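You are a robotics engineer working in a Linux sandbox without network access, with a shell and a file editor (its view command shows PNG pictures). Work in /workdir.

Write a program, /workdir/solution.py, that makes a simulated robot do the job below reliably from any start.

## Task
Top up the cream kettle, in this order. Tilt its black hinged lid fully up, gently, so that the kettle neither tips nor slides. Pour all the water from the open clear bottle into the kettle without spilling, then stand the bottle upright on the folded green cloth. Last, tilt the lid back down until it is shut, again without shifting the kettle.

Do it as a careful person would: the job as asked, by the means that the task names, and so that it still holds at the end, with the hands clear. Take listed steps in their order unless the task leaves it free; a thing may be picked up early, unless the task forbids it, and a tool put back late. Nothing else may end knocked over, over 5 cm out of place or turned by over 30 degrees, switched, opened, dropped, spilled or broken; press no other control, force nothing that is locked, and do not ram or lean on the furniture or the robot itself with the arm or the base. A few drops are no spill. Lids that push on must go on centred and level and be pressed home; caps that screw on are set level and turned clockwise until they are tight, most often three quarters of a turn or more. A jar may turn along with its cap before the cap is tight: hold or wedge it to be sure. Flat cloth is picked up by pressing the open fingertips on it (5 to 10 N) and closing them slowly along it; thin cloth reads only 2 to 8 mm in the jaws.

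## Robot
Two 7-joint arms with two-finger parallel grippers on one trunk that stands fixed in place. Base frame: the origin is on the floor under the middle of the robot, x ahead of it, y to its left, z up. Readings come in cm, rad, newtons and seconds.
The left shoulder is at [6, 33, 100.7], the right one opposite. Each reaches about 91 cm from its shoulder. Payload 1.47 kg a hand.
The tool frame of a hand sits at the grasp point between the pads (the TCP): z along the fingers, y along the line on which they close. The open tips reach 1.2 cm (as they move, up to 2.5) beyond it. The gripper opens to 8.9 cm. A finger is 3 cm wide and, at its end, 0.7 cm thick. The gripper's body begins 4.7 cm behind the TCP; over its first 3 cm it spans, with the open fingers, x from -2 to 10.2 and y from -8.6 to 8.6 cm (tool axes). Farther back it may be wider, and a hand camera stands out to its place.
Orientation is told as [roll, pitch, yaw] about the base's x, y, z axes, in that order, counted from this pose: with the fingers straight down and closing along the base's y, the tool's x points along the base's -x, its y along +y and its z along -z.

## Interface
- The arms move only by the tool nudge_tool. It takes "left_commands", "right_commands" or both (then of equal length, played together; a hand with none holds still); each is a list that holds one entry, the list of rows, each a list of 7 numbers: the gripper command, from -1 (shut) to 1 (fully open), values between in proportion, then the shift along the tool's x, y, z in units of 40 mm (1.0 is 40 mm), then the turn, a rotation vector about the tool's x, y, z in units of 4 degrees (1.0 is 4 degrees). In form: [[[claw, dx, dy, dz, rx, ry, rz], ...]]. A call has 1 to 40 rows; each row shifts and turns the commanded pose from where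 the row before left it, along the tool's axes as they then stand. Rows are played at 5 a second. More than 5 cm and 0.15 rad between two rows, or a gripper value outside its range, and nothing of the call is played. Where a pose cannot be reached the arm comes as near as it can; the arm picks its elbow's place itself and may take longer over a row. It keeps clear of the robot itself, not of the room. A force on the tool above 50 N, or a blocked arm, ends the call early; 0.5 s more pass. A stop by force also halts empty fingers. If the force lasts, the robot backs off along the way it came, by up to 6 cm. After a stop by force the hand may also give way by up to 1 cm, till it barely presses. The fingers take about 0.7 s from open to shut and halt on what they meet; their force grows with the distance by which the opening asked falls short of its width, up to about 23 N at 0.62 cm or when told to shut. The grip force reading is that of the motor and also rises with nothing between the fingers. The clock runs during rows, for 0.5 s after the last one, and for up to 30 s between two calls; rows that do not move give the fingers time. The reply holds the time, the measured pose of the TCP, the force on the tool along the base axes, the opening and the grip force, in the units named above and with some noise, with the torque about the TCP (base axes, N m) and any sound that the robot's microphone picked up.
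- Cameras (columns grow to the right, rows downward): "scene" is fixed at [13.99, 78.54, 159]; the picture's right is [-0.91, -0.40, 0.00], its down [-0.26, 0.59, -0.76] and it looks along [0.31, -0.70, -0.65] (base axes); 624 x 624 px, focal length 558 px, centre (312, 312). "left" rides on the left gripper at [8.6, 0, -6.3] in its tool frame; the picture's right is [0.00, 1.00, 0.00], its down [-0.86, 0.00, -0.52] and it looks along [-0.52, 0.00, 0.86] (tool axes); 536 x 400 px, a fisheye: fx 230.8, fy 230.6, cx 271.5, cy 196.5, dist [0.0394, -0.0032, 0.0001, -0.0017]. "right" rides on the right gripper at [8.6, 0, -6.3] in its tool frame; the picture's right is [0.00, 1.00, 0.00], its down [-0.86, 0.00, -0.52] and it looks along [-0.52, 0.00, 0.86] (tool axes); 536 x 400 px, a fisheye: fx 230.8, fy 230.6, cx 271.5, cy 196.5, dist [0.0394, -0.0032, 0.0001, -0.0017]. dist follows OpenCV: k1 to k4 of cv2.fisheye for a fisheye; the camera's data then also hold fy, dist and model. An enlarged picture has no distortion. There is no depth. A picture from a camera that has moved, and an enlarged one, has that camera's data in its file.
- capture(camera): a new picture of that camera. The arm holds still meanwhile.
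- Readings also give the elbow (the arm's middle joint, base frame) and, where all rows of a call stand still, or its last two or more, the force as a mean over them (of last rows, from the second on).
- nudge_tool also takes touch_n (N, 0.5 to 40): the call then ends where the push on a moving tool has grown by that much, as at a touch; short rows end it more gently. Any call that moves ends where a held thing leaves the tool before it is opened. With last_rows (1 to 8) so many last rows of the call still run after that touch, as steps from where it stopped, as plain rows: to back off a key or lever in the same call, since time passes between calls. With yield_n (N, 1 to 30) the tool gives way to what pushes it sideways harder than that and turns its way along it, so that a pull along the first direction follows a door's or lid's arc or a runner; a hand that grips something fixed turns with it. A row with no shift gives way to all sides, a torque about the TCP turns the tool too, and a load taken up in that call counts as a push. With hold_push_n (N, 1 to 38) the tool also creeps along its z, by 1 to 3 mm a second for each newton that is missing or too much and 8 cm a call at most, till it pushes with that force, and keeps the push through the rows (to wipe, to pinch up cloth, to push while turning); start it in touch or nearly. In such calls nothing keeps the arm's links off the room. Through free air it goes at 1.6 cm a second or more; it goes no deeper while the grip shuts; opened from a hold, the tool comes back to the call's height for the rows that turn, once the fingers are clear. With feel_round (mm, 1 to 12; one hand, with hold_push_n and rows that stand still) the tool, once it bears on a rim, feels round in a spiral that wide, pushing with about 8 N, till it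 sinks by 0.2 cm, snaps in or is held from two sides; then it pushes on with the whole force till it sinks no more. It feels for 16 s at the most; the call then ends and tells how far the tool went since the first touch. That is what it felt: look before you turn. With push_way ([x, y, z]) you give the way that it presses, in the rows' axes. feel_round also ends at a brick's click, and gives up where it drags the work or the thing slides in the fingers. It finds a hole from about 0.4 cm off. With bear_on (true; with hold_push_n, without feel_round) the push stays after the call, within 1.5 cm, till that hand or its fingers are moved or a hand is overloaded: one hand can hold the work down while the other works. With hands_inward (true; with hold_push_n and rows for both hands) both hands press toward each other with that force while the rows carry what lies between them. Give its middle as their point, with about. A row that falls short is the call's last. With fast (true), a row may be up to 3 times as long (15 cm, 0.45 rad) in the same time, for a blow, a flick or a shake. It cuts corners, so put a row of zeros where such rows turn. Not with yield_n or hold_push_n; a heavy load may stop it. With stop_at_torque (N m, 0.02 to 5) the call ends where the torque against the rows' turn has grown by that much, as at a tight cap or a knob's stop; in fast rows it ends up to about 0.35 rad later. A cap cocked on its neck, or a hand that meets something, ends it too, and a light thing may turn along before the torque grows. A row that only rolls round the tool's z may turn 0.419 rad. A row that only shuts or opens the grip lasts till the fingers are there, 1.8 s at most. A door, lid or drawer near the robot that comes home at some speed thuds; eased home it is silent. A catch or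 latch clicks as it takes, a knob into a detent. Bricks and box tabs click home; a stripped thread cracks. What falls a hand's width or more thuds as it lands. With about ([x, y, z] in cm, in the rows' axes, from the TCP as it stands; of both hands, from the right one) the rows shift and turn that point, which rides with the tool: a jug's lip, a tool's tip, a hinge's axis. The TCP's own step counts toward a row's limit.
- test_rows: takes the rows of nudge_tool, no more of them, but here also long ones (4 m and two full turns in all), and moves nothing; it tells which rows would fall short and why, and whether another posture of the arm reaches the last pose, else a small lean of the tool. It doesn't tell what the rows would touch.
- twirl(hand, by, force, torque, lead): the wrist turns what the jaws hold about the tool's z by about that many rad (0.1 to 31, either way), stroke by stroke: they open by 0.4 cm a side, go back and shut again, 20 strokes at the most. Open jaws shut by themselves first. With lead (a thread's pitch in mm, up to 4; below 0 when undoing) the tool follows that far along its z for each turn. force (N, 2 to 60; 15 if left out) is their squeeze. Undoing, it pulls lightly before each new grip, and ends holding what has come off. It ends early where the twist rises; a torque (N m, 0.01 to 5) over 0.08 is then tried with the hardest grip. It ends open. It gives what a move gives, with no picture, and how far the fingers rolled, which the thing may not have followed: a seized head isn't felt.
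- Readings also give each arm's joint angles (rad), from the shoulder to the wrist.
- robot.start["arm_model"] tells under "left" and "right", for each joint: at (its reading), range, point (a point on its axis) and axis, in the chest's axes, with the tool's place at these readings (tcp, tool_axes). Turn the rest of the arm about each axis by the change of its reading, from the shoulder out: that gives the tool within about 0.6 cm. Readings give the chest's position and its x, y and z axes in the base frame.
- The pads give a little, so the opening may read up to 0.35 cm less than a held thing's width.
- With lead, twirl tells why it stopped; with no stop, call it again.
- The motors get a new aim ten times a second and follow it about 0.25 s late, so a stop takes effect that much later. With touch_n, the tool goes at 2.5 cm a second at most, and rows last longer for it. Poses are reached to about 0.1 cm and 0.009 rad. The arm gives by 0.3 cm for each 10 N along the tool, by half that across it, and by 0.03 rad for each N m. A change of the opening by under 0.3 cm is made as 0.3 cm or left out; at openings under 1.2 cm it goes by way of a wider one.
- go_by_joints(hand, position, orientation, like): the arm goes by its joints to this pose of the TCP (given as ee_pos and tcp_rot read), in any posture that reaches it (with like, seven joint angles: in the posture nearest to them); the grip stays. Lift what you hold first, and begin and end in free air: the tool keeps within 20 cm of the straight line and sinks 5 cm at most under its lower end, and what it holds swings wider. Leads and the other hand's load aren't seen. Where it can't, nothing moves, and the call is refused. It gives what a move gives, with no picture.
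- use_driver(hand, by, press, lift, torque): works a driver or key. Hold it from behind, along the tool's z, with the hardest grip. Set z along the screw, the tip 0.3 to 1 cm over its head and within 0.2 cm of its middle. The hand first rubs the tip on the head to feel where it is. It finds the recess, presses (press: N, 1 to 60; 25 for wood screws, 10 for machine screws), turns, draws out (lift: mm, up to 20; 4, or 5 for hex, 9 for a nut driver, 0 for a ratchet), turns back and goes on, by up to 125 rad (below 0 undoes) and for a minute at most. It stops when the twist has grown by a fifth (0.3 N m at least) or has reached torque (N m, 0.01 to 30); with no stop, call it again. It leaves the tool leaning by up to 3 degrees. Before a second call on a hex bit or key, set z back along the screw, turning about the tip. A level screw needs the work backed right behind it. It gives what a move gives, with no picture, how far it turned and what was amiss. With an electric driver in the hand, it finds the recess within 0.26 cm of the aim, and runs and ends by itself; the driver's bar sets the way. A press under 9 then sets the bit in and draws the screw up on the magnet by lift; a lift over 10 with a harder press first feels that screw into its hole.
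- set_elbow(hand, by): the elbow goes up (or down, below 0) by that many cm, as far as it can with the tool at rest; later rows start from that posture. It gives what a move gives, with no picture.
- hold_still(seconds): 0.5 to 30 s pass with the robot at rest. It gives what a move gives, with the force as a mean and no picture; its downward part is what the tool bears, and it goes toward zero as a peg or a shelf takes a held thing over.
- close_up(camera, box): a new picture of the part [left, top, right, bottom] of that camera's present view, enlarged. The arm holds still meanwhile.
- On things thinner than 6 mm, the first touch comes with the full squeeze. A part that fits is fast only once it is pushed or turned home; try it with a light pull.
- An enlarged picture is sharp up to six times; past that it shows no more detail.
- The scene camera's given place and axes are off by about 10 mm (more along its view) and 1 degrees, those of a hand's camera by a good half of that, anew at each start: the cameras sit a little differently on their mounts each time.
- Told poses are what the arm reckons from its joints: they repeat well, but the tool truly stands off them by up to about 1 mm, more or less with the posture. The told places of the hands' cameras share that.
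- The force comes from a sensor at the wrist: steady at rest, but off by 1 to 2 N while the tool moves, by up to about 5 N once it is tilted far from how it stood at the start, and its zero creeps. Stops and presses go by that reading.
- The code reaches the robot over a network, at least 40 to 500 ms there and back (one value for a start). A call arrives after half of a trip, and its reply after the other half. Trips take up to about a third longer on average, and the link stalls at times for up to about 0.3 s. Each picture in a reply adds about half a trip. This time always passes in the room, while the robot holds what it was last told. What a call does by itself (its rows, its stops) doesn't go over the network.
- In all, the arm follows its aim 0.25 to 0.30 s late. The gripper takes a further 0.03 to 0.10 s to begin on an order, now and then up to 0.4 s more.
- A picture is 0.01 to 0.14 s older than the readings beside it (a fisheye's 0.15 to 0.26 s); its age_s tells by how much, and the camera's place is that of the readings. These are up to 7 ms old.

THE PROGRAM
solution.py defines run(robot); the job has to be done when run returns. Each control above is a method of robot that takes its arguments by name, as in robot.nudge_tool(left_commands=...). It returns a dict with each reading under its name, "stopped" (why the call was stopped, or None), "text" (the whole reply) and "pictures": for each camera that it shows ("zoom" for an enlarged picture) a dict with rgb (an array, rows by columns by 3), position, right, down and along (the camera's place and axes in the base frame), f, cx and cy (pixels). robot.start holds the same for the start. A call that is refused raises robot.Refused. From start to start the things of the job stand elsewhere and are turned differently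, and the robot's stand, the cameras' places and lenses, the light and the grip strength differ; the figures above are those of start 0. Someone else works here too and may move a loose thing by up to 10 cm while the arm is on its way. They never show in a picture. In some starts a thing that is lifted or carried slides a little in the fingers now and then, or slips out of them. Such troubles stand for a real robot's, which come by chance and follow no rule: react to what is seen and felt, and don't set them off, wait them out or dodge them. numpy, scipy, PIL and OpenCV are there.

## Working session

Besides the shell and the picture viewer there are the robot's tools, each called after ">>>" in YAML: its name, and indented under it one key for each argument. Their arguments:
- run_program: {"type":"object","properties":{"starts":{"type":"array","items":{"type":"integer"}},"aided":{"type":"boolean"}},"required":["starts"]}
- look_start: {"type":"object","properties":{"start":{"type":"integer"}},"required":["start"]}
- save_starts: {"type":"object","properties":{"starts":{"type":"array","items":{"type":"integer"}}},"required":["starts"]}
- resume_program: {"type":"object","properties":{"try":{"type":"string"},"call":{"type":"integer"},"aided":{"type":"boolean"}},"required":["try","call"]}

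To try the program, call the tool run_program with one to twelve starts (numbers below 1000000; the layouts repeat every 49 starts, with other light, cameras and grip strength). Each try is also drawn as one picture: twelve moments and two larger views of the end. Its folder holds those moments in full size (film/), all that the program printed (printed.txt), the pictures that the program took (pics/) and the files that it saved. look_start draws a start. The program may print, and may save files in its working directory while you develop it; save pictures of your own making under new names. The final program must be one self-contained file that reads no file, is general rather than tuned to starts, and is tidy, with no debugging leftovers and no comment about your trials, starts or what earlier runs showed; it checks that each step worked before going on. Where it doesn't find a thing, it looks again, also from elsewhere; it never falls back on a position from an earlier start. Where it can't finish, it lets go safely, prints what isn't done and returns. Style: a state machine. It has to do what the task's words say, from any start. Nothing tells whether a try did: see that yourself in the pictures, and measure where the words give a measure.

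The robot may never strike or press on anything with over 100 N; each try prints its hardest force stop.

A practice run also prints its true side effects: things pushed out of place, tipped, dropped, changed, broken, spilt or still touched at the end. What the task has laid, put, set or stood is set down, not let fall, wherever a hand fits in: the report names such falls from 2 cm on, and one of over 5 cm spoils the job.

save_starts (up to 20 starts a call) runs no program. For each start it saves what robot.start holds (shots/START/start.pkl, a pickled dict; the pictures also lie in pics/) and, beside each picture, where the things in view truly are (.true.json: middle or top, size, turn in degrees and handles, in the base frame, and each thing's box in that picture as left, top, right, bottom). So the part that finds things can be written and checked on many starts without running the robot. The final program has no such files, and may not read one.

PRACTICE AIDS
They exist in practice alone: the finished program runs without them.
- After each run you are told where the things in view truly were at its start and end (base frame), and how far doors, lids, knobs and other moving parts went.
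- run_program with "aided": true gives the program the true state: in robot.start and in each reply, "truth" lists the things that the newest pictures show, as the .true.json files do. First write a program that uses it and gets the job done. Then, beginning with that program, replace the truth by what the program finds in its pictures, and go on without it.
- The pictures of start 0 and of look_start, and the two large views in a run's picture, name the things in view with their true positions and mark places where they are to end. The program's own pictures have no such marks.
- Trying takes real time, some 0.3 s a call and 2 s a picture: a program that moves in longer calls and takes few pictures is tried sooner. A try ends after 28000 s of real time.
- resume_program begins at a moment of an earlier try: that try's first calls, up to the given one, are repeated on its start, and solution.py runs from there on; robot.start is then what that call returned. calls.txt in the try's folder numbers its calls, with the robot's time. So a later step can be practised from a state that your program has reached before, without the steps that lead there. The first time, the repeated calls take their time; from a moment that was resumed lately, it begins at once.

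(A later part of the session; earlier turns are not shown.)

>>> run_program:
  starts: [40,6,22,2,21,1,3,4]
  aided: true

```text
start 40: the program ran to its end; ended at 422 s after 322 calls; force stops 0; side effects: none; picture: runs/024_start40/film.png
truly, at the start (base frame, cm): kettle lid middle [67.9, -35.8, 95.9], turned to -0.0 degrees (shut 0.0, open 82.0); water bottle middle [76.4, -7.7, 86.6], turned -4.0 degrees; kettle middle [70.7, -36.5, 85.8], turned -12.0 degrees; folded cleaning cloth middle [64.8, 16.7, 77.0], turned 178.0 degrees
truly, at the end (base frame, cm): kettle lid middle [68.0, -35.9, 95.9], turned to -0.0 degrees (shut 0.0, open 82.0); water bottle middle [65.0, 16.7, 88.7], turned 8.0 degrees; kettle middle [70.7, -36.5, 85.8], turned -11.0 degrees; folded cleaning cloth middle [64.8, 16.7, 77.0], turned 178.0 degrees
truly, parts that move: kettle lid turns from 0 (shut) to 82 (open) degrees: -0 at the start, -0 to 82 on the way, -0 at the end; kettle switch turns from 0 (shut) to 14 (open) degrees: -0 at the start, -0 to -0 on the way, 0 at the end
shut
    lid way {spin:-2.75 lean:1.21 slip:0.45 score:0.03 hand:right} 
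    swing 81.9 [ 0.58 -1.69  2.67] -0.44 [ 0.04 -0.04  0.07] lid 81.6 [70.7, -36.5, 85.8] -11.0 0
    swing 81.9 [ 0.78 -1.59  2.77] -0.6 [ 0.05 -0.07  0.11] lid 81.6 [70.7, -36.5, 85.8] -11.0 0
    swing 81.9 [-0.12 -0.49  0.57] 0.12 [ 0.05 -0.07  0.12] lid 81.8 [70.7, -36.5, 85.8] -11.0 0
    swing 76.94 [0.8  0.21 0.35] -0.71 [ 0.06 -0.07  0.12] lid 77.1 [70.7, -36.5, 85.8] -11.0 0
    swing 71.98 [ 0.51 -0.3   0.03] -0.57 [ 0.06 -0.07  0.12] lid 72.2 [70.7, -36.5, 85.8] -11.0 0
    swing 67.03 [0.33 0.09 0.01] -0.31 [ 0.07 -0.07  0.12] lid 67.3 [70.7, -36.5, 85.8] -11.0 0
    swing 62.07 [ 0.55 -0.32 -0.01] -0.6 [ 0.08 -0.08  0.12] lid 62.5 [70.7, -36.5, 85.8] -11.0 0
    swing 57.11 [ 0.48 -1.13  0.08] -0.69 [ 0.08 -0.09  0.12] lid 57.4 [70.7, -36.5, 85.8] -11.0 0
    swing 52.15 [ 1.4  -1.14  0.16] -1.56 [ 0.1  -0.11  0.13] lid 52.2 [70.7, -36.5, 85.8] -11.0 0
    swing 47.2 [ 0.42 -1.25  0.05] -0.62 [ 0.11 -0.13  0.13] lid 48.0 [70.7, -36.5, 85.8] -11.0 0
    swing 42.24 [ 0.35 -0.25 -0.06] -0.31 [ 0.11 -0.13  0.13] lid 42.8 [70.7, -36.5, 85.8] -11.0 0
    swing 37.28 [1.37 0.24 0.13] -1.14 [ 0.13 -0.13  0.13] lid 37.7 [70.7, -36.5, 85.8] -11.0 0
    swing 32.32 [ 1.6  -0.37  0.02] -1.27 [ 0.16 -0.13  0.13] lid 33.0 [70.7, -36.5, 85.8] -11.0 0
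    swing 27.37 [0.72 0.02 0.02] -0.51 [ 0.17 -0.13  0.13] lid 28.0 [70.7, -36.5, 85.8] -11.0 0
    swing 22.41 [0.35 0.01 0.01] -0.23 [ 0.17 -0.13  0.13] lid 23.4 [70.7, -36.5, 85.8] -11.0 0
    swing 17.45 [0.48 0.1  0.21] -0.43 [ 0.18 -0.13  0.13] lid 18.4 [70.7, -36.5, 85.8] -11.0 0
    swing 12.49 [-0.5   0.09  1.21] -0.79 [ 0.17 -0.13  0.15] lid 13.5 [70.7, -36.5, 85.8] -11.0 0
    swing 7.54 [ 0.03 -0.02  0.51] -0.48 [ 0.17 -0.13  0.15] lid 8.6 [70.7, -36.5, 85.8] -11.0 0
    swing 2.58 [-0.45  0.47  0.91] -0.67 [ 0.16 -0.12  0.17] lid 3.4 [70.7, -36.5, 85.8] -11.0 0
    swing 1.2 [0.06 0.66 0.42] -0.37 [ 0.16 -0.11  0.17] lid 2.1 [70.7, -36.5, 85.8] -11.0 0
    swing 0.3 [-0.13  0.56  0.42] -0.32 [ 0.16 -0.11  0.18] lid 1.5 [70.7, -36.5, 85.8] -11.0 0
    swing -0.4 [0.37 0.26 0.52] -0.59 [ 0.17 -0.1   0.19] lid 0.3 [70.7, -36.5, 85.8] -11.0 0
    swing -1.1 [1.17 0.56 0.22] -0.51 [ 0.18 -0.09  0.19] lid 0.3 [70.7, -36.5, 85.8] -11.0 0
    swing -1.8 [ 0.38 -1.44  2.92] -2.99 [ 0.19 -0.11  0.23] lid -0.0 [70.7, -36.5, 85.8] -11.0 0
412 s: see what is left to do
The kettle is topped up and shut, and the bottle stands on the cloth.

start 6: the program ran to its end; ended at 416 s after 311 calls; force stops 0; side effects: none; picture: runs/024_start6/film.png
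truly, at the start (base frame, cm): kettle lid middle [69.9, -43.9, 95.9], turned to -0.0 degrees (shut 0.0, open 82.0); water bottle middle [74.7, 2.8, 86.6], turned 167.0 degrees; kettle middle [72.4, -42.6, 85.8], turned 29.0 degrees; folded cleaning cloth middle [55.3, 23.9, 77.0], turned -116.0 degrees
truly, at the end (base frame, cm): kettle lid middle [69.9, -43.9, 95.9], turned to -0.0 degrees (shut 0.0, open 82.0); water bottle middle [55.3, 23.9, 88.7], turned 157.0 degrees; kettle middle [72.4, -42.6, 85.8], turned 28.0 degrees; folded cleaning cloth middle [55.3, 23.9, 77.0], turned -116.0 degrees
truly, parts that move: kettle lid turns from 0 (shut) to 82 (open) degrees: -0 at the start, -0 to 82 on the way, -0 at the end; kettle switch turns from 0 (shut) to 14 (open) degrees: -0 at the start, -0 to -0 on the way, 0 at the end
 -0.91] 119.96 120 
    lighter 0.74 
264 s: stand the bottle down
    stand way {facing:0.9 score:1.0 hand:right} [55.3 23.9 78.1] 
    held [0.23 0.31 2.15] 0.14 2 
    held [0.24 0.3  2.16] 0.04 2 
    down [0.04 0.03 2.13] 
    empty weight 0.54 
305 s: see what is left to do
315 s: tilt the lid shut
    lid way {spin:1.58 lean:1.25 slip:0.0 score:0.73 hand:right} 
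    swing 81.8 [-0.07  0.09  0.03] 0.02 [-0.    0.06 -0.05] lid 81.7 [72.4, -42.6, 85.8] 28.0 0
    swing 76.85 [ 0.02  0.09 -0.28] -0.08 [ 0.    0.06 -0.05] lid 76.7 [72.4, -42.6, 85.8] 28.0 0
    swing 71.9 [ 0.11  0.18 -3.49] -0.17 [ 0.    0.06 -0.1 ] lid 71.9 [72.4, -42.6, 85.8] 28.0 0
    swing 71.9 [-0.09  0.48 -1.79] -0.14 [ 0.    0.07 -0.12] lid 71.9 [72.4, -42.6, 85.8] 28.0 0
    swing 66.95 [-0.4   0.78 -0.31] 0.0 [-0.01  0.08 -0.13] lid 67.0 [72.4, -42.6, 85.8] 28.0 0
    swing 61.99 [ 0.2   0.27 -0.72] -0.17 [-0.    0.08 -0.14] lid 62.1 [72.4, -42.6, 85.8] 28.0 0
    swing 57.04 [-0.21  0.17  0.66] -0.07 [-0.01  0.09 -0.13] lid 57.0 [72.4, -42.6, 85.8] 28.0 0
    swing 52.09 [0.69 0.27 0.15] -0.74 [ 0.    0.09 -0.13] lid 52.1 [72.4, -42.6, 85.8] 28.0 0
    swing 47.14 [-1.11  1.87  1.13] -0.4 [-0.01  0.12 -0.11] lid 47.3 [72.4, -42.6, 85.8] 28.0 0
    swing 42.19 [-0.11 -0.03  0.31] -0.06 [-0.01  0.12 -0.11] lid 42.2 [72.4, -42.6, 85.8] 28.0 0
    swing 37.24 [-0.21  0.47 -0.2 ] 0.09 [-0.02  0.12 -0.11] lid 37.4 [72.4, -42.6, 85.8] 28.0 0
    swing 32.29 [0.49 0.17 0.08] -0.44 [-0.01  0.12 -0.11] lid 32.3 [72.4, -42.6, 85.8] 28.0 0
    swing 27.34 [ 0.89 -0.23  0.06] -0.52 [ 0.    0.12 -0.11] lid 27.5 [72.4, -42.6, 85.8] 28.0 0
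    swing 22.38 [-1.    0.37 -0.45] 0.8 [-0.01  0.13 -0.11] lid 22.5 [72.4, -42.6, 85.8] 28.0 0
    swing 17.43 [-1.2   1.38 -0.17] 0.37 [-0.03  0.15 -0.12] lid 17.4 [72.4, -42.6, 85.8] 28.0 0
    swing 12.48 [ 0.01  0.48 -0.59] 0.38 [-0.03  0.15 -0.13] lid 12.4 [72.4, -42.6, 85.8] 28.0 0
    swing 7.53 [-0.58  0.98  1.6 ] -1.43 [-0.04  0.17 -0.1 ] lid 7.6 [72.4, -42.6, 85.8] 28.0 0
    swing 2.58 [-0.08  0.29 -0.11] 0.08 [-0.04  0.17 -0.1 ] lid 2.4 [72.4, -42.6, 85.8] 28.0 0
    swing 1.2 [ 0.53  0.29 -0.02] -0.18 [-0.03  0.17 -0.1 ] lid 1.0 [72.4, -42.6, 85.8] 28.0 0
    swing 0.3 [ 0.63 -0.31 -0.02] -0.11 [-0.02  0.17 -0.11] lid 0.2 [72.4, -42.6, 85.8] 28.0 0
    swing -0.4 [ 0.03 -0.31  2.08] -1.95 [-0.02  0.17 -0.08] lid -0.0 [72.4, -42.6, 85.8] 28.0 0
404 s: see what is left to do
The kettle is topped up and shut, and the bottle stands on the cloth.

start 22: the program ran to its end; ended at 602 s after 315 calls; force stops 0; side effects: none; picture: runs/024_start22/film.png
truly, at the start (base frame, cm): kettle lid middle [76.5, -5.2, 95.9], turned to -0.0 degrees (shut 0.0, open 82.0); water bottle middle [73.9, 23.8, 86.6], turned 159.0 degrees; kettle middle [73.8, -4.4, 85.8], turned 163.0 degrees; folded cleaning cloth middle [57.0, 35.7, 77.0], turned -7.0 degrees
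truly, at the end (base frame, cm): kettle lid middle [76.5, -5.2, 95.9], turned to -0.0 degrees (shut 0.0, open 82.0); water bottle middle [57.0, 35.8, 88.7], turned 125.0 degrees; kettle middle [73.8, -4.3, 85.8], turned 163.0 degrees; folded cleaning cloth middle [57.0, 35.7, 77.0], turned -7.0 degrees
truly, parts that move: kettle lid turns from 0 (shut) to 82 (open) degrees: -0 at the start, -0 to 82 on the way, -0 at the end; kettle switch turns from 0 (shut) to 14 (open) degrees: -0 at the start, -0 to -0 on the way, 0 at the end
nd:left} [57.  35.7 78.1] 
    held [ 0.   -0.1  -0.11] 0.11 0 
    held [ 0.03 -0.08 -0.06] 0.06 0 
    down [-0.03  0.06 -0.08] 
    empty weight 0.34 
438 s: see what is left to do
463 s: tilt the lid shut
    lid way {spin:1.55 lean:0.85 slip:0.0 score:1.0 hand:right} 
    swing 81.9 [-0.05 -0.21  0.27] 0.06 [-0.06  0.04 -0.03] lid 81.8 [73.8, -4.3, 85.8] 163.0 0
    swing 76.94 [-1.05 -0.01 -0.63] -1.05 [-0.08  0.04 -0.04] lid 77.0 [73.8, -4.3, 85.8] 163.0 0
    swing 71.98 [-0.94  0.29 -0.23] -0.99 [-0.09  0.04 -0.04] lid 72.0 [73.8, -4.3, 85.8] 163.0 0
    swing 67.03 [-1.24  1.19  0.46] -1.56 [-0.11  0.06 -0.03] lid 67.2 [73.8, -4.3, 85.8] 163.0 0
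    swing 62.07 [-0.24  1.69 -0.04] -0.7 [-0.11  0.08 -0.03] lid 62.1 [73.8, -4.3, 85.8] 163.0 0
    swing 57.11 [ 0.97 -0.21  0.26] 0.89 [-0.1   0.08 -0.03] lid 57.4 [73.8, -4.3, 85.8] 163.0 0
    swing 52.15 [-1.44 -2.11 -0.34] -0.6 [-0.12  0.05 -0.04] lid 52.4 [73.8, -4.3, 85.8] 163.0 0
    swing 52.15 [-0.84 -0.51 -0.84] -0.32 [-0.13  0.04 -0.05] lid 52.5 [73.8, -4.3, 85.8] 163.0 0
    swing 47.2 [-0.43 -0.11 -0.05] -0.33 [-0.14  0.04 -0.05] lid 47.4 [73.8, -4.3, 85.8] 163.0 0
    swing 42.24 [-0.43 -0.21 -1.15] 0.27 [-0.14  0.04 -0.06] lid 42.4 [73.8, -4.3, 85.8] 163.0 0
    swing 37.28 [-0.33 -0.32 -0.85] 0.3 [-0.15  0.03 -0.08] lid 37.6 [73.8, -4.3, 85.8] 163.0 0
    swing 32.32 [ 0.47 -0.22 -0.56] 0.75 [-0.14  0.03 -0.08] lid 32.5 [73.8, -4.3, 85.8] 163.0 0
    swing 27.37 [ 0.18 -0.12  0.14] 0.04 [-0.14  0.03 -0.08] lid 27.8 [73.8, -4.3, 85.8] 163.0 0
    swing 22.41 [-0.02 -0.12  0.04] -0.02 [-0.14  0.03 -0.08] lid 22.6 [73.8, -4.3, 85.8] 163.0 0
    swing 17.45 [0.58 0.18 0.53] -0.15 [-0.13  0.03 -0.07] lid 17.6 [73.8, -4.3, 85.8] 163.0 0
    swing 12.49 [-0.72  0.08  1.03] -1.25 [-0.14  0.03 -0.06] lid 12.8 [73.8, -4.3, 85.8] 163.0 0
    swing 7.54 [-0.32 -0.12  0.33] -0.42 [-0.15  0.03 -0.05] lid 7.8 [73.8, -4.3, 85.8] 163.0 0
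    swing 2.58 [ 0.18  0.18 -0.28] 0.3 [-0.14  0.03 -0.06] lid 3.1 [73.8, -4.3, 85.8] 163.0 0
    swing 1.2 [-0.12 -0.22 -0.18] 0.15 [-0.15  0.03 -0.06] lid 1.8 [73.8, -4.3, 85.8] 163.0 0
    swing 0.3 [ 0.28 -0.82 -0.38] 0.51 [-0.14  0.02 -0.07] lid 0.5 [73.8, -4.3, 85.8] 163.0 0
    swing -0.4 [-0.52  1.38  0.62] -0.86 [-0.15  0.04 -0.06] lid -0.0 [73.8, -4.3, 85.8] 163.0 0
    swing -1.1 [-1.52  1.08  2.22] -2.64 [-0.17  0.05 -0.03] lid -0.0 [73.8, -4.3, 85.8] 163.0 0
584 s: see what is left to do
The kettle is topped up and shut, and the bottle stands on the cloth.

start 2: the program ran to its end; ended at 521 s after 375 calls; force stops 0; side effects: none; picture: runs/024_start2/film.png
truly, at the start (base frame, cm): kettle lid middle [70.8, -32.9, 95.9], turned to -0.0 degrees (shut 0.0, open 82.0); water bottle middle [60.4, 18.7, 86.6], turned 39.0 degrees; kettle middle [68.1, -32.1, 85.8], turned 163.0 degrees; folded cleaning cloth middle [59.3, 45.7, 77.0], turned -6.0 degrees
truly, at the end (base frame, cm): kettle lid middle [70.5, -32.9, 95.9], turned to -0.0 degrees (shut 0.0, open 82.0); water bottle middle [59.3, 45.6, 88.7], turned 73.0 degrees; kettle middle [67.9, -32.0, 85.8], turned 164.0 degrees; folded cleaning cloth middle [59.3, 45.7, 77.0], turned -6.0 degrees
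truly, parts that move: kettle lid turns from 0 (shut) to 82 (open) degrees: -0 at the start, -0 to 82 on the way, -0 at the end; kettle switch turns from 0 (shut) to 14 (open) degrees: -0 at the start, -0 to -0 on the way, 0 at the end
06] 0.03 0 
    down [ 0.02 -0.07  0.  ] 
    empty weight 0.33 
429 s: see what is left to do
432 s: tilt the lid shut
    lid way {spin:2.43 lean:-0.36 slip:0.0 score:1.0 hand:right} 
    swing 81.9 [-1.35 -1.92  0.38] -0.68 [-0.03 -0.06  0.03] lid 81.8 [67.9, -32.2, 85.8] 164.0 0
    swing 76.94 [-0.95 -0.82 -1.51] -0.81 [-0.04 -0.07  0.01] lid 77.1 [67.9, -32.1, 85.8] 164.0 0
    swing 71.98 [-0.68 -0.01 -1.18] -0.65 [-0.05 -0.07 -0.01] lid 72.1 [67.9, -32.1, 85.8] 164.0 0
    swing 67.03 [-1.31  0.09 -0.15] -1.26 [-0.07 -0.07 -0.01] lid 67.2 [67.9, -32.1, 85.8] 164.0 0
    swing 62.07 [ 0.15  0.21 -0.62] 0.19 [-0.07 -0.07 -0.02] lid 62.2 [67.9, -32.1, 85.8] 164.0 0
    swing 57.11 [0.51 0.02 0.12] 0.43 [-0.06 -0.07 -0.01] lid 57.4 [67.9, -32.1, 85.8] 164.0 0
    swing 52.15 [0.86 0.54 0.65] 0.41 [-0.05 -0.06 -0.01] lid 52.3 [67.9, -32.1, 85.8] 164.0 0
    swing 47.2 [0.5  0.66 0.2 ] 0.19 [-0.04 -0.05 -0.  ] lid 47.6 [67.9, -32.1, 85.8] 164.0 0
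    swing 42.24 [-0.35 -0.43  1.84] -1.1 [-0.05 -0.06  0.02] lid 42.5 [67.9, -32.1, 85.8] 164.0 0
    swing 37.28 [ 1.49 -0.01  1.7 ] 0.21 [-0.02 -0.06  0.05] lid 37.6 [67.9, -32.1, 85.8] 164.0 0
    swing 32.32 [1.23 0.41 1.16] 0.08 [-0.01 -0.05  0.06] lid 32.8 [67.9, -32.1, 85.8] 164.0 0
    swing 27.37 [0.95 0.43 0.22] 0.41 [ 0.01 -0.05  0.07] lid 27.6 [67.9, -32.1, 85.8] 164.0 0
    swing 22.41 [0.38 0.75 0.39] -0.2 [ 0.01 -0.04  0.07] lid 22.9 [67.9, -32.1, 85.8] 164.0 0
    swing 17.45 [ 0.32  0.47 -0.34] 0.38 [ 0.02 -0.03  0.07] lid 17.9 [67.9, -32.1, 85.8] 164.0 0
    swing 12.49 [-0.86  0.49 -0.25] -0.27 [ 0.   -0.02  0.06] lid 13.0 [67.9, -32.1, 85.8] 164.0 0
    swing 7.54 [1.77 1.31 0.94] -0.28 [ 0.03 -0.    0.08] lid 8.3 [67.9, -32.1, 85.8] 164.0 0
    swing 2.58 [ 0.9  -0.07  0.53] -0.19 [ 0.04 -0.01  0.08] lid 3.0 [67.9, -32.1, 85.8] 164.0 0
    swing 1.2 [-1.63  2.23 -1.38] 0.59 [0.02 0.03 0.06] lid 1.5 [67.9, -32.1, 85.8] 164.0 0
    swing 1.2 [-1.83  2.74 -1.57] 0.66 [-0.01  0.06  0.04] lid 1.6 [67.9, -32.1, 85.8] 164.0 0
    swing 1.2 [-1.42  0.93 -0.67] 0.11 [-0.03  0.08  0.03] lid 1.6 [67.9, -32.1, 85.8] 164.0 0
    swing 0.3 [ 0.67 -0.16 -1.36] 1.51 [-0.02  0.07  0.01] lid 1.1 [67.9, -32.1, 85.8] 164.0 0
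    swing -0.4 [-0.25  0.24 -0.27] 0.17 [-0.02  0.08  0.01] lid 0.5 [67.9, -32.0, 85.8] 164.0 0
    swing -1.1 [0.14 1.05 1.74] -1.71 [-0.02  0.09  0.03] lid -0.0 [67.9, -32.0, 85.8] 164.0 0
516 s: see what is left to do
The kettle is topped up and shut, and the bottle stands on the cloth.

start 21: the program ran to its end; ended at 547 s after 394 calls; force stops 0; side effects: none; picture: runs/024_start21/film.png
truly, at the start (base frame, cm): kettle lid middle [74.5, -17.5, 96.1], turned to -0.0 degrees (shut 0.0, open 82.0); water bottle middle [73.7, 18.5, 86.6], turned 20.0 degrees; kettle middle [72.0, -17.2, 85.9], turned 176.0 degrees; folded cleaning cloth middle [61.4, 44.7, 77.0], turned -22.0 degrees
truly, at the end (base frame, cm): kettle lid middle [74.4, -17.5, 96.1], turned to -0.0 degrees (shut 0.0, open 82.0); water bottle middle [61.6, 44.7, 88.7], turned 61.0 degrees; kettle middle [71.9, -17.3, 85.9], turned 176.0 degrees; folded cleaning cloth middle [61.4, 44.7, 77.0], turned -22.0 degrees
truly, parts that move: kettle lid turns from 0 (shut) to 82 (open) degrees: -0 at the start, -0 to 82 on the way, -0 at the end; kettle switch turns from 0 (shut) to 14 (open) degrees: 0 at the start, 0 to 0 on the way, 0 at the end
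e down
    stand way {facing:0.84 score:1.0 hand:left} [61.4 44.7 78.1] 
    held [-0.1   0.05  0.06] 0.3 1 
    held [-0.17  0.01  0.12] 0.18 0 
    down [0.09 0.   0.04] 
    empty weight 0.67 
440 s: see what is left to do
451 s: tilt the lid shut
    lid way {spin:0.16 lean:0.37 slip:0.0 score:0.85 hand:right} 
    swing 81.9 [-0.08 -0.   -0.15] -0.1 [ 0.01  0.04 -0.01] lid 82.0 [71.9, -17.2, 85.9] 176.0 2
    swing 76.94 [-0.06 -0.41  0.82] 0.03 [0.01 0.04 0.  ] lid 77.2 [71.9, -17.3, 85.9] 176.0 2
    swing 71.98 [-0.35 -0.01  0.98] -0.35 [0.01 0.04 0.02] lid 72.3 [71.9, -17.3, 85.9] 176.0 2
    swing 67.03 [-0.23  1.18  0.72] -0.38 [0.   0.05 0.03] lid 67.6 [71.9, -17.3, 85.9] 176.0 2
    swing 62.07 [-0.2  -0.23  0.36] -0.25 [0.   0.05 0.03] lid 62.4 [71.9, -17.3, 85.9] 176.0 2
    swing 57.11 [-0.58 -0.34  1.68] -0.97 [-0.01  0.05  0.06] lid 57.4 [71.9, -17.3, 85.9] 176.0 2
    swing 52.15 [0.24 0.15 1.2 ] -0.19 [-0.    0.05  0.07] lid 52.3 [71.9, -17.3, 85.9] 176.0 2
    swing 47.2 [-0.23  0.65  1.4 ] -0.84 [-0.01  0.06  0.09] lid 47.5 [71.9, -17.3, 85.9] 176.0 2
    swing 42.24 [0.4  0.74 0.79] -0.09 [-0.    0.07  0.1 ] lid 42.1 [71.9, -17.3, 85.9] 176.0 2
    swing 37.28 [0.03 0.93 0.67] -0.41 [-0.    0.08  0.11] lid 37.3 [71.9, -17.3, 85.9] 176.0 2
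    swing 32.32 [0.76 1.22 0.74] 0.04 [0.01 0.1  0.12] lid 32.2 [71.9, -17.3, 85.9] 176.0 2
    swing 27.37 [0.17 0.21 0.6 ] -0.31 [0.01 0.1  0.13] lid 27.4 [71.9, -17.3, 85.9] 176.0 2
    swing 22.41 [-0.11 -0.2   0.55] -0.48 [0.01 0.1  0.14] lid 22.6 [71.9, -17.3, 85.9] 176.0 2
    swing 17.45 [ 1.2  -0.    0.89] -0.03 [0.03 0.1  0.15] lid 17.5 [71.9, -17.3, 85.9] 176.0 2
    swing 12.49 [-0.19 -0.01 -0.29] 0.15 [0.02 0.1  0.15] lid 12.4 [71.9, -17.3, 85.9] 176.0 2
    swing 7.54 [ 0.51 -0.02  0.64] -0.36 [0.03 0.1  0.16] lid 8.1 [71.9, -17.3, 85.9] 176.0 2
    swing 2.58 [0.8  0.37 0.65] -0.34 [0.04 0.1  0.17] lid 2.9 [71.9, -17.3, 85.9] 176.0 2
    swing 1.2 [ 0.42  0.47 -0.67] 0.76 [0.05 0.11 0.16] lid 1.2 [71.9, -17.3, 85.9] 176.0 2
    swing 0.3 [ 0.44  0.37 -0.49] 0.6 [0.05 0.11 0.15] lid 0.8 [71.9, -17.3, 85.9] 176.0 2
    swing -0.4 [0.35 0.47 0.3 ] -0.19 [0.06 0.12 0.15] lid 0.3 [71.9, -17.3, 85.9] 176.0 2
    swing -1.1 [-0.63  0.07  0.48] -0.64 [0.05 0.12 0.16] lid -0.0 [72.0, -17.3, 85.9] 176.0 2
    swing -1.8 [0.58 0.17 2.57] -2.31 [0.06 0.12 0.2 ] lid -0.0 [71.9, -17.3, 85.9] 176.0 2
539 s: see what is left to do
The kettle is topped up and shut, and the bottle stands on the cloth.

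start 1: the program ran to its end; ended at 524 s after 297 calls; force stops 0; side effects: none; picture: runs/024_start1/film.png
truly, at the start (base frame, cm): kettle lid middle [68.0, -26.1, 96.0], turned to -0.0 degrees (shut 0.0, open 82.0); water bottle middle [50.9, 3.4, 86.6], turned -141.0 degrees; kettle middle [66.3, -28.0, 85.9], turned -133.0 degrees; folded cleaning cloth middle [55.7, 37.4, 77.0], turned 17.0 degrees
truly, at the end (base frame, cm): kettle lid middle [68.0, -26.1, 96.0], turned to -0.0 degrees (shut 0.0, open 82.0); water bottle middle [55.3, 36.9, 88.7], turned -140.0 degrees; kettle middle [66.3, -28.1, 85.9], turned -133.0 degrees; folded cleaning cloth middle [55.7, 37.4, 77.0], turned 17.0 degrees
truly, parts that move: kettle lid turns from 0 (shut) to 82 (open) degrees: -0 at the start, -0 to 82 on the way, -0 at the end; kettle switch turns from 0 (shut) to 14 (open) degrees: 0 at the start, 0 to 0 on the way, 0 at the end
.11 
337 s: stand the bottle down
    stand way {facing:0.97 score:1.0 hand:left} [55.7 37.4 78.1] 
    held [0.89 1.28 1.86] 0.12 4 
    held [0.84 1.28 1.85] 0.13 4 
    down [-0.01  0.07  1.93] 
   [truth] 372.7 water bottle moved [54.8, 36.2, 88.8] -> [55.3, 36.9, 88.7] 0
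    empty weight 0.74 
387 s: see what is left to do
401 s: tilt the lid shut
    lid way {spin:-0.02 lean:0.23 slip:0.0 score:1.0 hand:right} 
    route right [-1.88  1.46  1.95  2.42  0.05  0.24 -1.21] [-0.86 -0.22  0.28  2.29  1.78  1.5  -2.07] 
    swing 81.9 [-0.61  0.89 -0.17] 0.2 [-0.11 -0.04  0.  ] lid 81.6 [66.3, -28.1, 85.9] -133.0 1
    swing 76.94 [-0.49 -0.89  1.04] -0.9 [-0.11 -0.06  0.02] lid 76.1 [66.3, -28.1, 85.9] -133.0 1
    swing 71.98 [ 0.22 -0.18  0.04] 0.02 [-0.11 -0.06  0.02] lid 70.9 [66.3, -28.1, 85.9] -133.0 1
    swing 67.03 [-0.46 -0.66 -0.07] -0.79 [-0.12 -0.07  0.02] lid 65.7 [66.3, -28.1, 85.9] -133.0 1
    swing 62.07 [-0.55  0.26 -0.87] -0.03 [-0.13 -0.06  0.  ] lid 60.8 [66.3, -28.1, 85.9] -133.0 1
    swing 57.11 [-0.73 -0.03  0.12] -0.53 [-0.14 -0.06  0.01] lid 56.0 [66.3, -28.1, 85.9] -133.0 1
    swing 52.15 [-0.92  0.69  1.12] -0.5 [-0.15 -0.06  0.02] lid 50.9 [66.3, -28.1, 85.9] -133.0 1
    swing 47.2 [-0.    0.6   0.31] 0.27 [-0.15 -0.05  0.03] lid 46.0 [66.3, -28.1, 85.9] -133.0 1
    swing 42.24 [-0.49  0.32 -0.51] 0.17 [-0.16 -0.04  0.02] lid 40.8 [66.3, -28.1, 85.9] -133.0 1
    swing 37.28 [-0.28  0.33 -0.92] 0.57 [-0.16 -0.04  0.01] lid 35.9 [66.3, -28.1, 85.9] -133.0 1
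    swing 32.32 [-0.36  0.84  0.07] 0.24 [-0.16 -0.03  0.01] lid 31.1 [66.3, -28.1, 85.9] -133.0 1
    swing 27.37 [-0.35  0.66  0.15] 0.07 [-0.17 -0.02  0.01] lid 26.0 [66.3, -28.1, 85.9] -133.0 1
    swing 22.41 [-0.44  0.77 -0.07] 0.22 [-0.18 -0.01  0.01] lid 21.1 [66.3, -28.1, 85.9] -133.0 1
    swing 17.45 [-0.43  0.58  0.81] -0.59 [-0.18  0.    0.02] lid 16.3 [66.3, -28.1, 85.9] -133.0 1
    swing 12.49 [ 0.07  0.48 -0.01] 0.21 [-0.18  0.01  0.02] lid 10.9 [66.3, -28.1, 85.9] -133.0 1
    swing 7.54 [ 0.48 -0.21 -0.63] 0.64 [-0.17  0.01  0.01] lid 6.5 [66.3, -28.1, 85.9] -133.0 1
    swing 2.58 [ 0.49 -0.1  -1.05] 1.07 [-0.17  0.   -0.  ] lid 0.9 [66.3, -28.1, 85.9] -133.0 2
    swing 1.2 [-0.41  0.5  -0.66] 0.65 [-0.17  0.01 -0.01] lid 0.0 [66.3, -28.1, 85.9] -133.0 1
    swing 0.3 [-0.61  1.    1.94] -1.75 [-0.18  0.03  0.01] lid -0.0 [66.3, -28.1, 85.9] -133.0 1
510 s: see what is left to do
The kettle is topped up and shut, and the bottle stands on the cloth.

start 3: the program ran to its end; ended at 503 s after 290 calls; force stops 0; side effects: none; picture: runs/024_start3/film.png
truly, at the start (base frame, cm): kettle lid middle [57.9, -33.8, 95.9], turned to -0.0 degrees (shut 0.0, open 82.0); water bottle middle [66.6, 5.7, 86.6], turned -72.0 degrees; kettle middle [58.9, -31.2, 85.8], turned 69.0 degrees; folded cleaning cloth middle [56.0, 39.8, 77.0], turned -5.0 degrees
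truly, at the end (base frame, cm): kettle lid middle [58.0, -33.8, 95.9], turned to -0.0 degrees (shut 0.0, open 82.0); water bottle middle [56.1, 39.8, 88.7], turned -125.0 degrees; kettle middle [59.0, -31.2, 85.8], turned 70.0 degrees; folded cleaning cloth middle [56.0, 39.8, 77.0], turned -5.0 degrees
truly, parts that move: kettle lid turns from 0 (shut) to 82 (open) degrees: -0 at the start, -0 to 82 on the way, -0 at the end; kettle switch turns from 0 (shut) to 14 (open) degrees: -0 at the start, -0 to -0 on the way, 0 at the end
.05  0.1 ] 119.71 120 
    lighter 0.88 
327 s: stand the bottle down
    stand way {facing:-0.72 score:1.0 hand:left} [56.  39.8 78.1] 
    held [-0.09  0.01 -0.05] 0.39 0 
    held [-0.04  0.07  0.02] 0.19 0 
    down [ 0.04  0.07 -0.07] 
    empty weight 0.67 
387 s: see what is left to do
390 s: tilt the lid shut
    lid way {spin:2.03 lean:0.42 slip:0.0 score:1.0 hand:right} 
    swing 81.9 [0.05 0.86 0.04] -0.8 [-0.04 -0.02 -0.03] lid 82.0 [58.9, -31.2, 85.8] 69.0 0
    swing 76.94 [-0.26  1.02 -0.63] -0.91 [-0.04 -0.   -0.03] lid 77.0 [58.9, -31.2, 85.8] 69.0 0
    swing 71.98 [0.12 0.38 0.49] -0.4 [-0.04  0.   -0.03] lid 72.1 [58.9, -31.2, 85.8] 69.0 0
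    swing 67.03 [0.8  1.13 0.31] -1.36 [-0.03  0.02 -0.02] lid 67.1 [58.9, -31.2, 85.8] 69.0 0
    swing 62.07 [-0.11 -0.11  0.02] 0.14 [-0.03  0.02 -0.02] lid 62.1 [58.9, -31.2, 85.8] 69.0 0
    swing 57.11 [ 0.77  1.04 -0.76] -1.0 [-0.02  0.03 -0.03] lid 57.2 [58.9, -31.2, 85.8] 69.0 0
    swing 52.15 [ 0.66  0.7  -1.26] -0.4 [-0.01  0.04 -0.05] lid 52.3 [58.9, -31.2, 85.8] 69.0 0
    swing 47.2 [0.64 0.25 1.15] -0.9 [-0.    0.04 -0.04] lid 47.3 [58.9, -31.2, 85.8] 69.0 0
    swing 42.24 [-0.08 -0.3   0.25] 0.14 [-0.    0.04 -0.03] lid 42.6 [59.0, -31.2, 85.8] 69.0 0
    swing 37.28 [ 0.9  -0.24  0.44] -0.32 [ 0.01  0.04 -0.03] lid 37.6 [59.0, -31.2, 85.8] 69.0 0
    swing 32.32 [-1.91  1.51  0.43] -0.85 [-0.02  0.06 -0.02] lid 32.7 [59.0, -31.2, 85.8] 69.0 0
    swing 27.37 [ 0.57  0.36 -0.08] -0.32 [-0.01  0.06 -0.02] lid 27.6 [59.0, -31.2, 85.8] 69.0 0
    swing 22.41 [ 0.35 -0.78 -0.5 ] 0.78 [-0.    0.05 -0.03] lid 22.8 [59.0, -31.2, 85.8] 69.0 0
    swing 17.45 [ 0.84 -0.22  0.08] -0.11 [ 0.01  0.05 -0.03] lid 17.9 [59.0, -31.2, 85.8] 69.0 0
    swing 12.49 [ 0.82 -0.06  0.25] -0.33 [ 0.02  0.05 -0.02] lid 13.0 [59.0, -31.2, 85.8] 69.0 0
    swing 7.54 [ 0.51 -0.7  -0.28] 0.46 [ 0.03  0.04 -0.03] lid 7.9 [59.0, -31.2, 85.8] 70.0 0
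    swing 2.58 [ 1.3  -0.24  0.19] -0.26 [ 0.04  0.03 -0.02] lid 3.1 [59.0, -31.2, 85.8] 70.0 0
    swing 1.2 [ 1.19 -0.65 -0.22] 0.27 [ 0.06  0.03 -0.03] lid 1.7 [59.0, -31.2, 85.8] 70.0 0
    swing 0.3 [-1.51 -0.15 -0.33] 0.52 [ 0.04  0.02 -0.03] lid 0.6 [59.0, -31.2, 85.8] 70.0 0
    swing -0.4 [ 0.99 -0.06 -0.33] 0.23 [ 0.05  0.02 -0.04] lid 0.1 [59.0, -31.2, 85.8] 70.0 0
    swing -1.1 [1.69 2.34 2.16] -2.87 [ 0.08  0.06 -0.01] lid -0.0 [59.0, -31.2, 85.8] 70.0 0
491 s: see what is left to do
The kettle is topped up and shut, and the bottle stands on the cloth.

start 4: the program ran to its end; ended at 411 s after 308 calls; force stops 0; side effects: none; picture: runs/024_start4/film.png
truly, at the start (base frame, cm): kettle lid middle [60.5, -22.8, 95.9], turned to -0.0 degrees (shut 0.0, open 82.0); water bottle middle [58.6, 10.9, 86.6], turned -36.0 degrees; kettle middle [62.1, -20.5, 85.8], turned 56.0 degrees; folded cleaning cloth middle [64.9, 37.2, 77.0], turned -104.0 degrees
truly, at the end (base frame, cm): kettle lid middle [60.6, -22.7, 95.9], turned to -0.0 degrees (shut 0.0, open 82.0); water bottle middle [65.2, 37.1, 88.7], turned -81.0 degrees; kettle middle [62.2, -20.4, 85.8], turned 56.0 degrees; folded cleaning cloth middle [64.9, 37.2, 77.0], turned -104.0 degrees
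truly, parts that move: kettle lid turns from 0 (shut) to 82 (open) degrees: -0 at the start, -0 to 82 on the way, -0 at the end; kettle switch turns from 0 (shut) to 14 (open) degrees: -0 at the start, -0 to -0 on the way, 0 at the end
and way {facing:-0.37 score:1.0 hand:left} [64.9 37.2 78.1] 
    held [-0.1   0.1   0.04] 0.29 1 
    held [-0.06  0.1  -0.05] 0.36 0 
    down [ 0.13  0.04 -0.08] 
    empty weight 0.72 
310 s: see what is left to do
320 s: tilt the lid shut
    lid way {spin:2.08 lean:1.02 slip:0.0 score:1.0 hand:right} 
    swing 81.9 [-0.19  0.49 -0.03] -0.3 [-0.01  0.04 -0.01] lid 81.8 [62.2, -20.4, 85.8] 56.0 0
    swing 76.94 [ 0.12  0.09 -0.54] -0.19 [-0.01  0.04 -0.02] lid 77.0 [62.2, -20.4, 85.8] 56.0 0
    swing 71.98 [0.21 0.19 0.76] -0.28 [-0.    0.05 -0.01] lid 72.1 [62.2, -20.4, 85.8] 56.0 0
    swing 67.03 [-0.09 -0.32  0.55] 0.27 [-0.    0.04 -0.  ] lid 67.0 [62.2, -20.4, 85.8] 56.0 0
    swing 62.07 [ 2.19 -0.14  0.05] -1.1 [ 0.03  0.04 -0.  ] lid 62.2 [62.2, -20.4, 85.8] 56.0 0
    swing 57.11 [0.28 0.14 1.04] -0.53 [0.03 0.04 0.01] lid 57.4 [62.2, -20.4, 85.8] 56.0 0
    swing 52.15 [-0.04 -0.39  1.42] -0.16 [0.03 0.04 0.03] lid 52.6 [62.2, -20.4, 85.8] 56.0 0
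    swing 47.2 [-0.37 -0.13  0.41] 0.11 [0.02 0.03 0.04] lid 47.5 [62.2, -20.4, 85.8] 56.0 0
    swing 42.24 [ 1.11  0.33 -0.01] -0.77 [0.04 0.04 0.04] lid 42.6 [62.2, -20.4, 85.8] 56.0 0
    swing 37.28 [ 0.37 -0.62  1.87] -0.82 [0.05 0.03 0.07] lid 37.8 [62.2, -20.4, 85.8] 56.0 0
    swing 32.32 [-0.56 -0.47  0.24] 0.38 [0.04 0.02 0.07] lid 32.9 [62.2, -20.4, 85.8] 56.0 0
    swing 27.37 [ 0.6  -0.13  0.81] -0.73 [0.05 0.02 0.08] lid 28.1 [62.2, -20.4, 85.8] 56.0 0
    swing 22.41 [-0.64  0.21  1.47] -1.0 [0.04 0.02 0.1 ] lid 23.1 [62.2, -20.4, 85.8] 56.0 0
    swing 17.45 [ 0.01 -0.56  1.62] -1.06 [0.04 0.02 0.12] lid 18.0 [62.2, -20.4, 85.8] 56.0 0
    swing 12.49 [-0.24 -1.03  1.27] -0.6 [0.03 0.   0.14] lid 13.0 [62.2, -20.4, 85.8] 56.0 0
    swing 7.54 [ 0.11 -0.8   1.61] -1.19 [ 0.04 -0.01  0.16] lid 8.2 [62.2, -20.4, 85.8] 56.0 0
    swing 2.58 [ 0.56 -0.18 -0.06] -0.0 [ 0.04 -0.01  0.16] lid 3.3 [62.2, -20.4, 85.8] 56.0 0
    swing 1.2 [-2.45  0.1   0.45] -0.0 [ 0.01 -0.01  0.17] lid 1.8 [62.2, -20.4, 85.8] 56.0 0
    swing 0.3 [ 0.14 -0.12 -0.35] 0.34 [ 0.01 -0.01  0.17] lid 1.1 [62.2, -20.4, 85.8] 56.0 0
    swing -0.4 [ 0.33 -0.42  0.05] 0.0 [ 0.02 -0.02  0.17] lid 0.5 [62.2, -20.4, 85.8] 56.0 0
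    swing -1.1 [-0.18 -0.83  1.15] -0.88 [ 0.01 -0.03  0.18] lid -0.0 [62.2, -20.4, 85.8] 56.0 0
    swing -1.8 [-0.08 -0.84  2.95] -2.63 [ 0.01 -0.04  0.22] lid -0.0 [62.2, -20.4, 85.8] 56.0 0
401 s: see what is left to do
The kettle is topped up and shut, and the bottle stands on the cloth.
```

```bash
cd /workdir; for d in runs/024_*; do echo == $d; grep -v "swing \|see what\|  held" $d/printed.txt | cut -c1-190; done
```

```text
== runs/024_start1
0 s: survey the bench
66 s: tilt the lid up
    lid way {spin:-0.04 lean:0.35 slip:0.0 score:1.0 hand:right} 
182 s: take the bottle
    take way {facing:0.92 score:0.95 hand:left pour:{facing:-0.65 veer:-1.47 wary:0.01 score:1.0 hand:left}} [-0.6  0.   9.3] 
    weight 1.79 
261 s: pour the water into the kettle
    poured [-0.11  0.27 -0.15] [-0.13  0.24 -0.16] [-0.13  0.23 -0.18] [ 0.8   0.78 -0.18  1.21 -2.29  0.56  0.39] [ 0.74  0.77 -0.07  1.22 -2.32  0.6   0.35] 
    lighter 1.11 
337 s: stand the bottle down
    stand way {facing:0.97 score:1.0 hand:left} [55.7 37.4 78.1] 
    down [-0.01  0.07  1.93] 
   [truth] 372.7 water bottle moved [54.8, 36.2, 88.8] -> [55.3, 36.9, 88.7] 0
    empty weight 0.74 
401 s: tilt the lid shut
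    lid way {spin:-0.02 lean:0.23 slip:0.0 score:1.0 hand:right} 
    route right [-1.88  1.46  1.95  2.42  0.05  0.24 -1.21] [-0.86 -0.22  0.28  2.29  1.78  1.5  -2.07] 
The kettle is topped up and shut, and the bottle stands on the cloth.
== runs/024_start2
0 s: survey the bench
51 s: tilt the lid up
    lid way {spin:2.53 lean:-0.35 slip:0.0 score:1.0 hand:right} 
164 s: take the bottle
    take way {facing:0.07 score:0.9 hand:right pour:{facing:-1.16 veer:-0.39 wary:0.99 score:0.9 hand:right}} [-0.6  0.   9.3] 
    weight 1.76 
226 s: pour the water into the kettle
    poured [-0.15  0.28 -0.65] [-0.16  0.28 -0.61] [-0.14  0.3  -0.64] [ 0.6   0.53 -0.94  1.41  1.31  1.36  1.09] [ 0.65  0.56 -1.03  1.42  1.36  1.4   1.09] 
    lighter 0.45 
285 s: stand the bottle down
    stand way {facing:0.16 score:1.0 hand:right} [60.4 18.7 76. ] 
    down [0.07 0.05 0.06] 
    empty weight 0.51 
340 s: take the bottle
    take way {facing:-0.97 score:1.0 hand:left} [-0.6  0.   9.3] 
    weight 0.77 
391 s: stand the bottle down
    stand way {facing:-0.48 score:1.0 hand:left} [59.3 45.7 78.1] 
    down [ 0.02 -0.07  0.  ] 
    empty weight 0.33 
432 s: tilt the lid shut
    lid way {spin:2.43 lean:-0.36 slip:0.0 score:1.0 hand:right} 
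The kettle is topped up and shut, and the bottle stands on the cloth.
== runs/024_start21
0 s: survey the bench
57 s: tilt the lid up
    lid way {spin:-0.03 lean:0.37 slip:0.0 score:0.86 hand:right} 
167 s: take the bottle
    take way {facing:0.73 score:0.87 hand:right pour:{facing:1.22 veer:0.35 wary:1.0 score:0.87 hand:right}} [-0.6  0.   9.3] 
    weight 1.6 
236 s: pour the water into the kettle
    poured [ 0.71 -0.3  -0.69] [ 0.72 -0.28 -0.69] [ 0.71 -0.28 -0.68] [ 0.48  0.73 -0.36  0.91 -0.61  1.36 -1.3 ] [ 0.5   0.74 -0.4   0.91 -0.58  1.35 -1.32] 
    lighter 0.67 
292 s: stand the bottle down
    stand way {facing:0.71 score:1.0 hand:right} [73.7 18.5 76. ] 
    down [0.11 0.04 0.1 ] 
    empty weight 0.39 
345 s: take the bottle
    take way {facing:0.09 score:1.0 hand:left} [-0.6  0.   9.3] 
    weight 0.71 
403 s: stand the bottle down
    stand way {facing:0.84 score:1.0 hand:left} [61.4 44.7 78.1] 
    down [0.09 0.   0.04] 
    empty weight 0.67 
451 s: tilt the lid shut
    lid way {spin:0.16 lean:0.37 slip:0.0 score:0.85 hand:right} 
The kettle is topped up and shut, and the bottle stands on the cloth.
== runs/024_start22
0 s: survey the bench
78 s: tilt the lid up
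    lid way {spin:1.51 lean:0.85 slip:0.0 score:1.0 hand:right} 
    route right [-0.2  -0.01  0.5   2.29 -0.39 -0.7  -1.13] [-0.02 -0.01  0.32  2.29 -0.37 -0.69 -1.15] 
207 s: take the bottle
    take way {facing:-0.25 score:0.61 hand:left pour:{facing:-0.68 veer:-1.6 wary:0.99 score:0.61 hand:left}} [-0.6  0.   6. ] 
    weight 1.97 
310 s: pour the water into the kettle
    poured [1.12 0.75 0.69] [1.13 0.77 0.69] [1.13 0.79 0.7 ] [ 0.61  1.6  -1.76  0.86  0.39 -0.59 -0.61] [ 0.61  1.48 -1.42  0.82  0.34 -0.61 -0.92] 
    lighter 1.15 
380 s: stand the bottle down
    stand way {facing:-0.82 score:1.0 hand:left} [57.  35.7 78.1] 
    down [-0.03  0.06 -0.08] 
    empty weight 0.34 
463 s: tilt the lid shut
    lid way {spin:1.55 lean:0.85 slip:0.0 score:1.0 hand:right} 
The kettle is topped up and shut, and the bottle stands on the cloth.
== runs/024_start3
0 s: survey the bench
67 s: tilt the lid up
    lid way {spin:2.05 lean:0.44 slip:0.0 score:1.0 hand:right} 
174 s: take the bottle
    take way {facing:0.21 score:1.0 hand:left pour:{facing:-1.09 veer:1.7 wary:1.0 score:1.0 hand:left}} [-0.6  0.   9.3] 
    weight 1.36 
252 s: pour the water into the kettle
    poured [ 2.53 -3.62  1.99] [ 2.53 -3.62  2.  ] [ 2.54 -3.62  2.01] [ 0.65  1.53  1.48  0.99 -0.45 -0.57  0.97] [ 0.67  1.51  1.41  0.96 -0.47 -0.58  1.06] 
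    lighter 0.88 
327 s: stand the bottle down
    stand way {facing:-0.72 score:1.0 hand:left} [56.  39.8 78.1] 
    down [ 0.04  0.07 -0.07] 
    empty weight 0.67 
390 s: tilt the lid shut
    lid way {spin:2.03 lean:0.42 slip:0.0 score:1.0 hand:right} 
The kettle is topped up and shut, and the bottle stands on the cloth.
== runs/024_start4
0 s: survey the bench
54 s: tilt the lid up
    lid way {spin:2.13 lean:1.03 slip:0.0 score:1.0 hand:right} 
142 s: take the bottle
    take way {facing:0.42 score:1.0 hand:left pour:{facing:-0.94 veer:1.58 wary:0.31 score:1.0 hand:left}} [-0.6  0.   9.3] 
    weight 1.65 
205 s: pour the water into the kettle
    poured [ 1.71 -1.42 -2.06] [ 1.73 -1.41 -2.07] [ 1.7  -1.4  -2.06] [ 0.64  0.88  0.29  1.53 -0.45 -0.93  2.17] [ 0.61  0.88  0.35  1.54 -0.44 -0.92  2.13] 
    lighter 0.81 
264 s: stand the bottle down
    stand way {facing:-0.37 score:1.0 hand:left} [64.9 37.2 78.1] 
    down [ 0.13  0.04 -0.08] 
    empty weight 0.72 
320 s: tilt the lid shut
    lid way {spin:2.08 lean:1.02 slip:0.0 score:1.0 hand:right} 
The kettle is topped up and shut, and the bottle stands on the cloth.
== runs/024_start40
0 s: survey the bench
51 s: tilt the lid up
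    lid way {spin:-2.71 lean:1.25 slip:0.4 score:0.03 hand:right} 
147 s: take the bottle
    take way {facing:0.06 score:1.0 hand:left pour:{facing:-0.32 veer:-1.56 wary:0.88 score:1.0 hand:left}} [-0.6  0.   9.3] 
    weight 1.64 
207 s: pour the water into the kettle
    poured [-2.78 -3.23  0.49] [-2.8  -3.24  0.52] [-2.76 -3.25  0.52] [ 0.62  1.05  0.65  0.94 -2.42  1.14 -0.16] [ 0.58  1.07  0.74  0.95 -2.47  1.16 -0.18] 
    lighter 0.87 
260 s: stand the bottle down
    stand way {facing:0.29 score:1.0 hand:left} [64.8 16.7 78.1] 
    down [ 0.14  0.05 -0.1 ] 
    empty weight 0.72 
320 s: tilt the lid shut
  the lid's knob is out of reach
320 s: get clear
320 s: tilt the lid shut
    lid way {spin:-2.75 lean:1.21 slip:0.45 score:0.03 hand:right} 
The kettle is topped up and shut, and the bottle stands on the cloth.
== runs/024_start6
0 s: survey the bench
63 s: tilt the lid up
    lid way {spin:1.51 lean:1.25 slip:0.0 score:0.74 hand:right} 
   [refused] go_by_joints it found no way there; nothing moved
157 s: take the bottle
    take way {facing:0.85 score:1.0 hand:right pour:{facing:0.71 veer:-1.54 wary:0.0 score:1.0 hand:right}} [-0.6  0.   9.3] 
    weight 1.53 
210 s: pour the water into the kettle
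    poured [-0.57  0.49 -0.6 ] [-0.59  0.47 -0.58] [-0.6   0.47 -0.6 ] [-0.44  0.28 -0.11  2.07  1.69  1.64 -0.26] [-0.47  0.27 -0.07  2.07  1.69  1.62 -0.25] 
    lighter 0.74 
264 s: stand the bottle down
    stand way {facing:0.9 score:1.0 hand:right} [55.3 23.9 78.1] 
    down [0.04 0.03 2.13] 
    empty weight 0.54 
315 s: tilt the lid shut
    lid way {spin:1.58 lean:1.25 slip:0.0 score:0.73 hand:right} 
The kettle is topped up and shut, and the bottle stands on the cloth.
```

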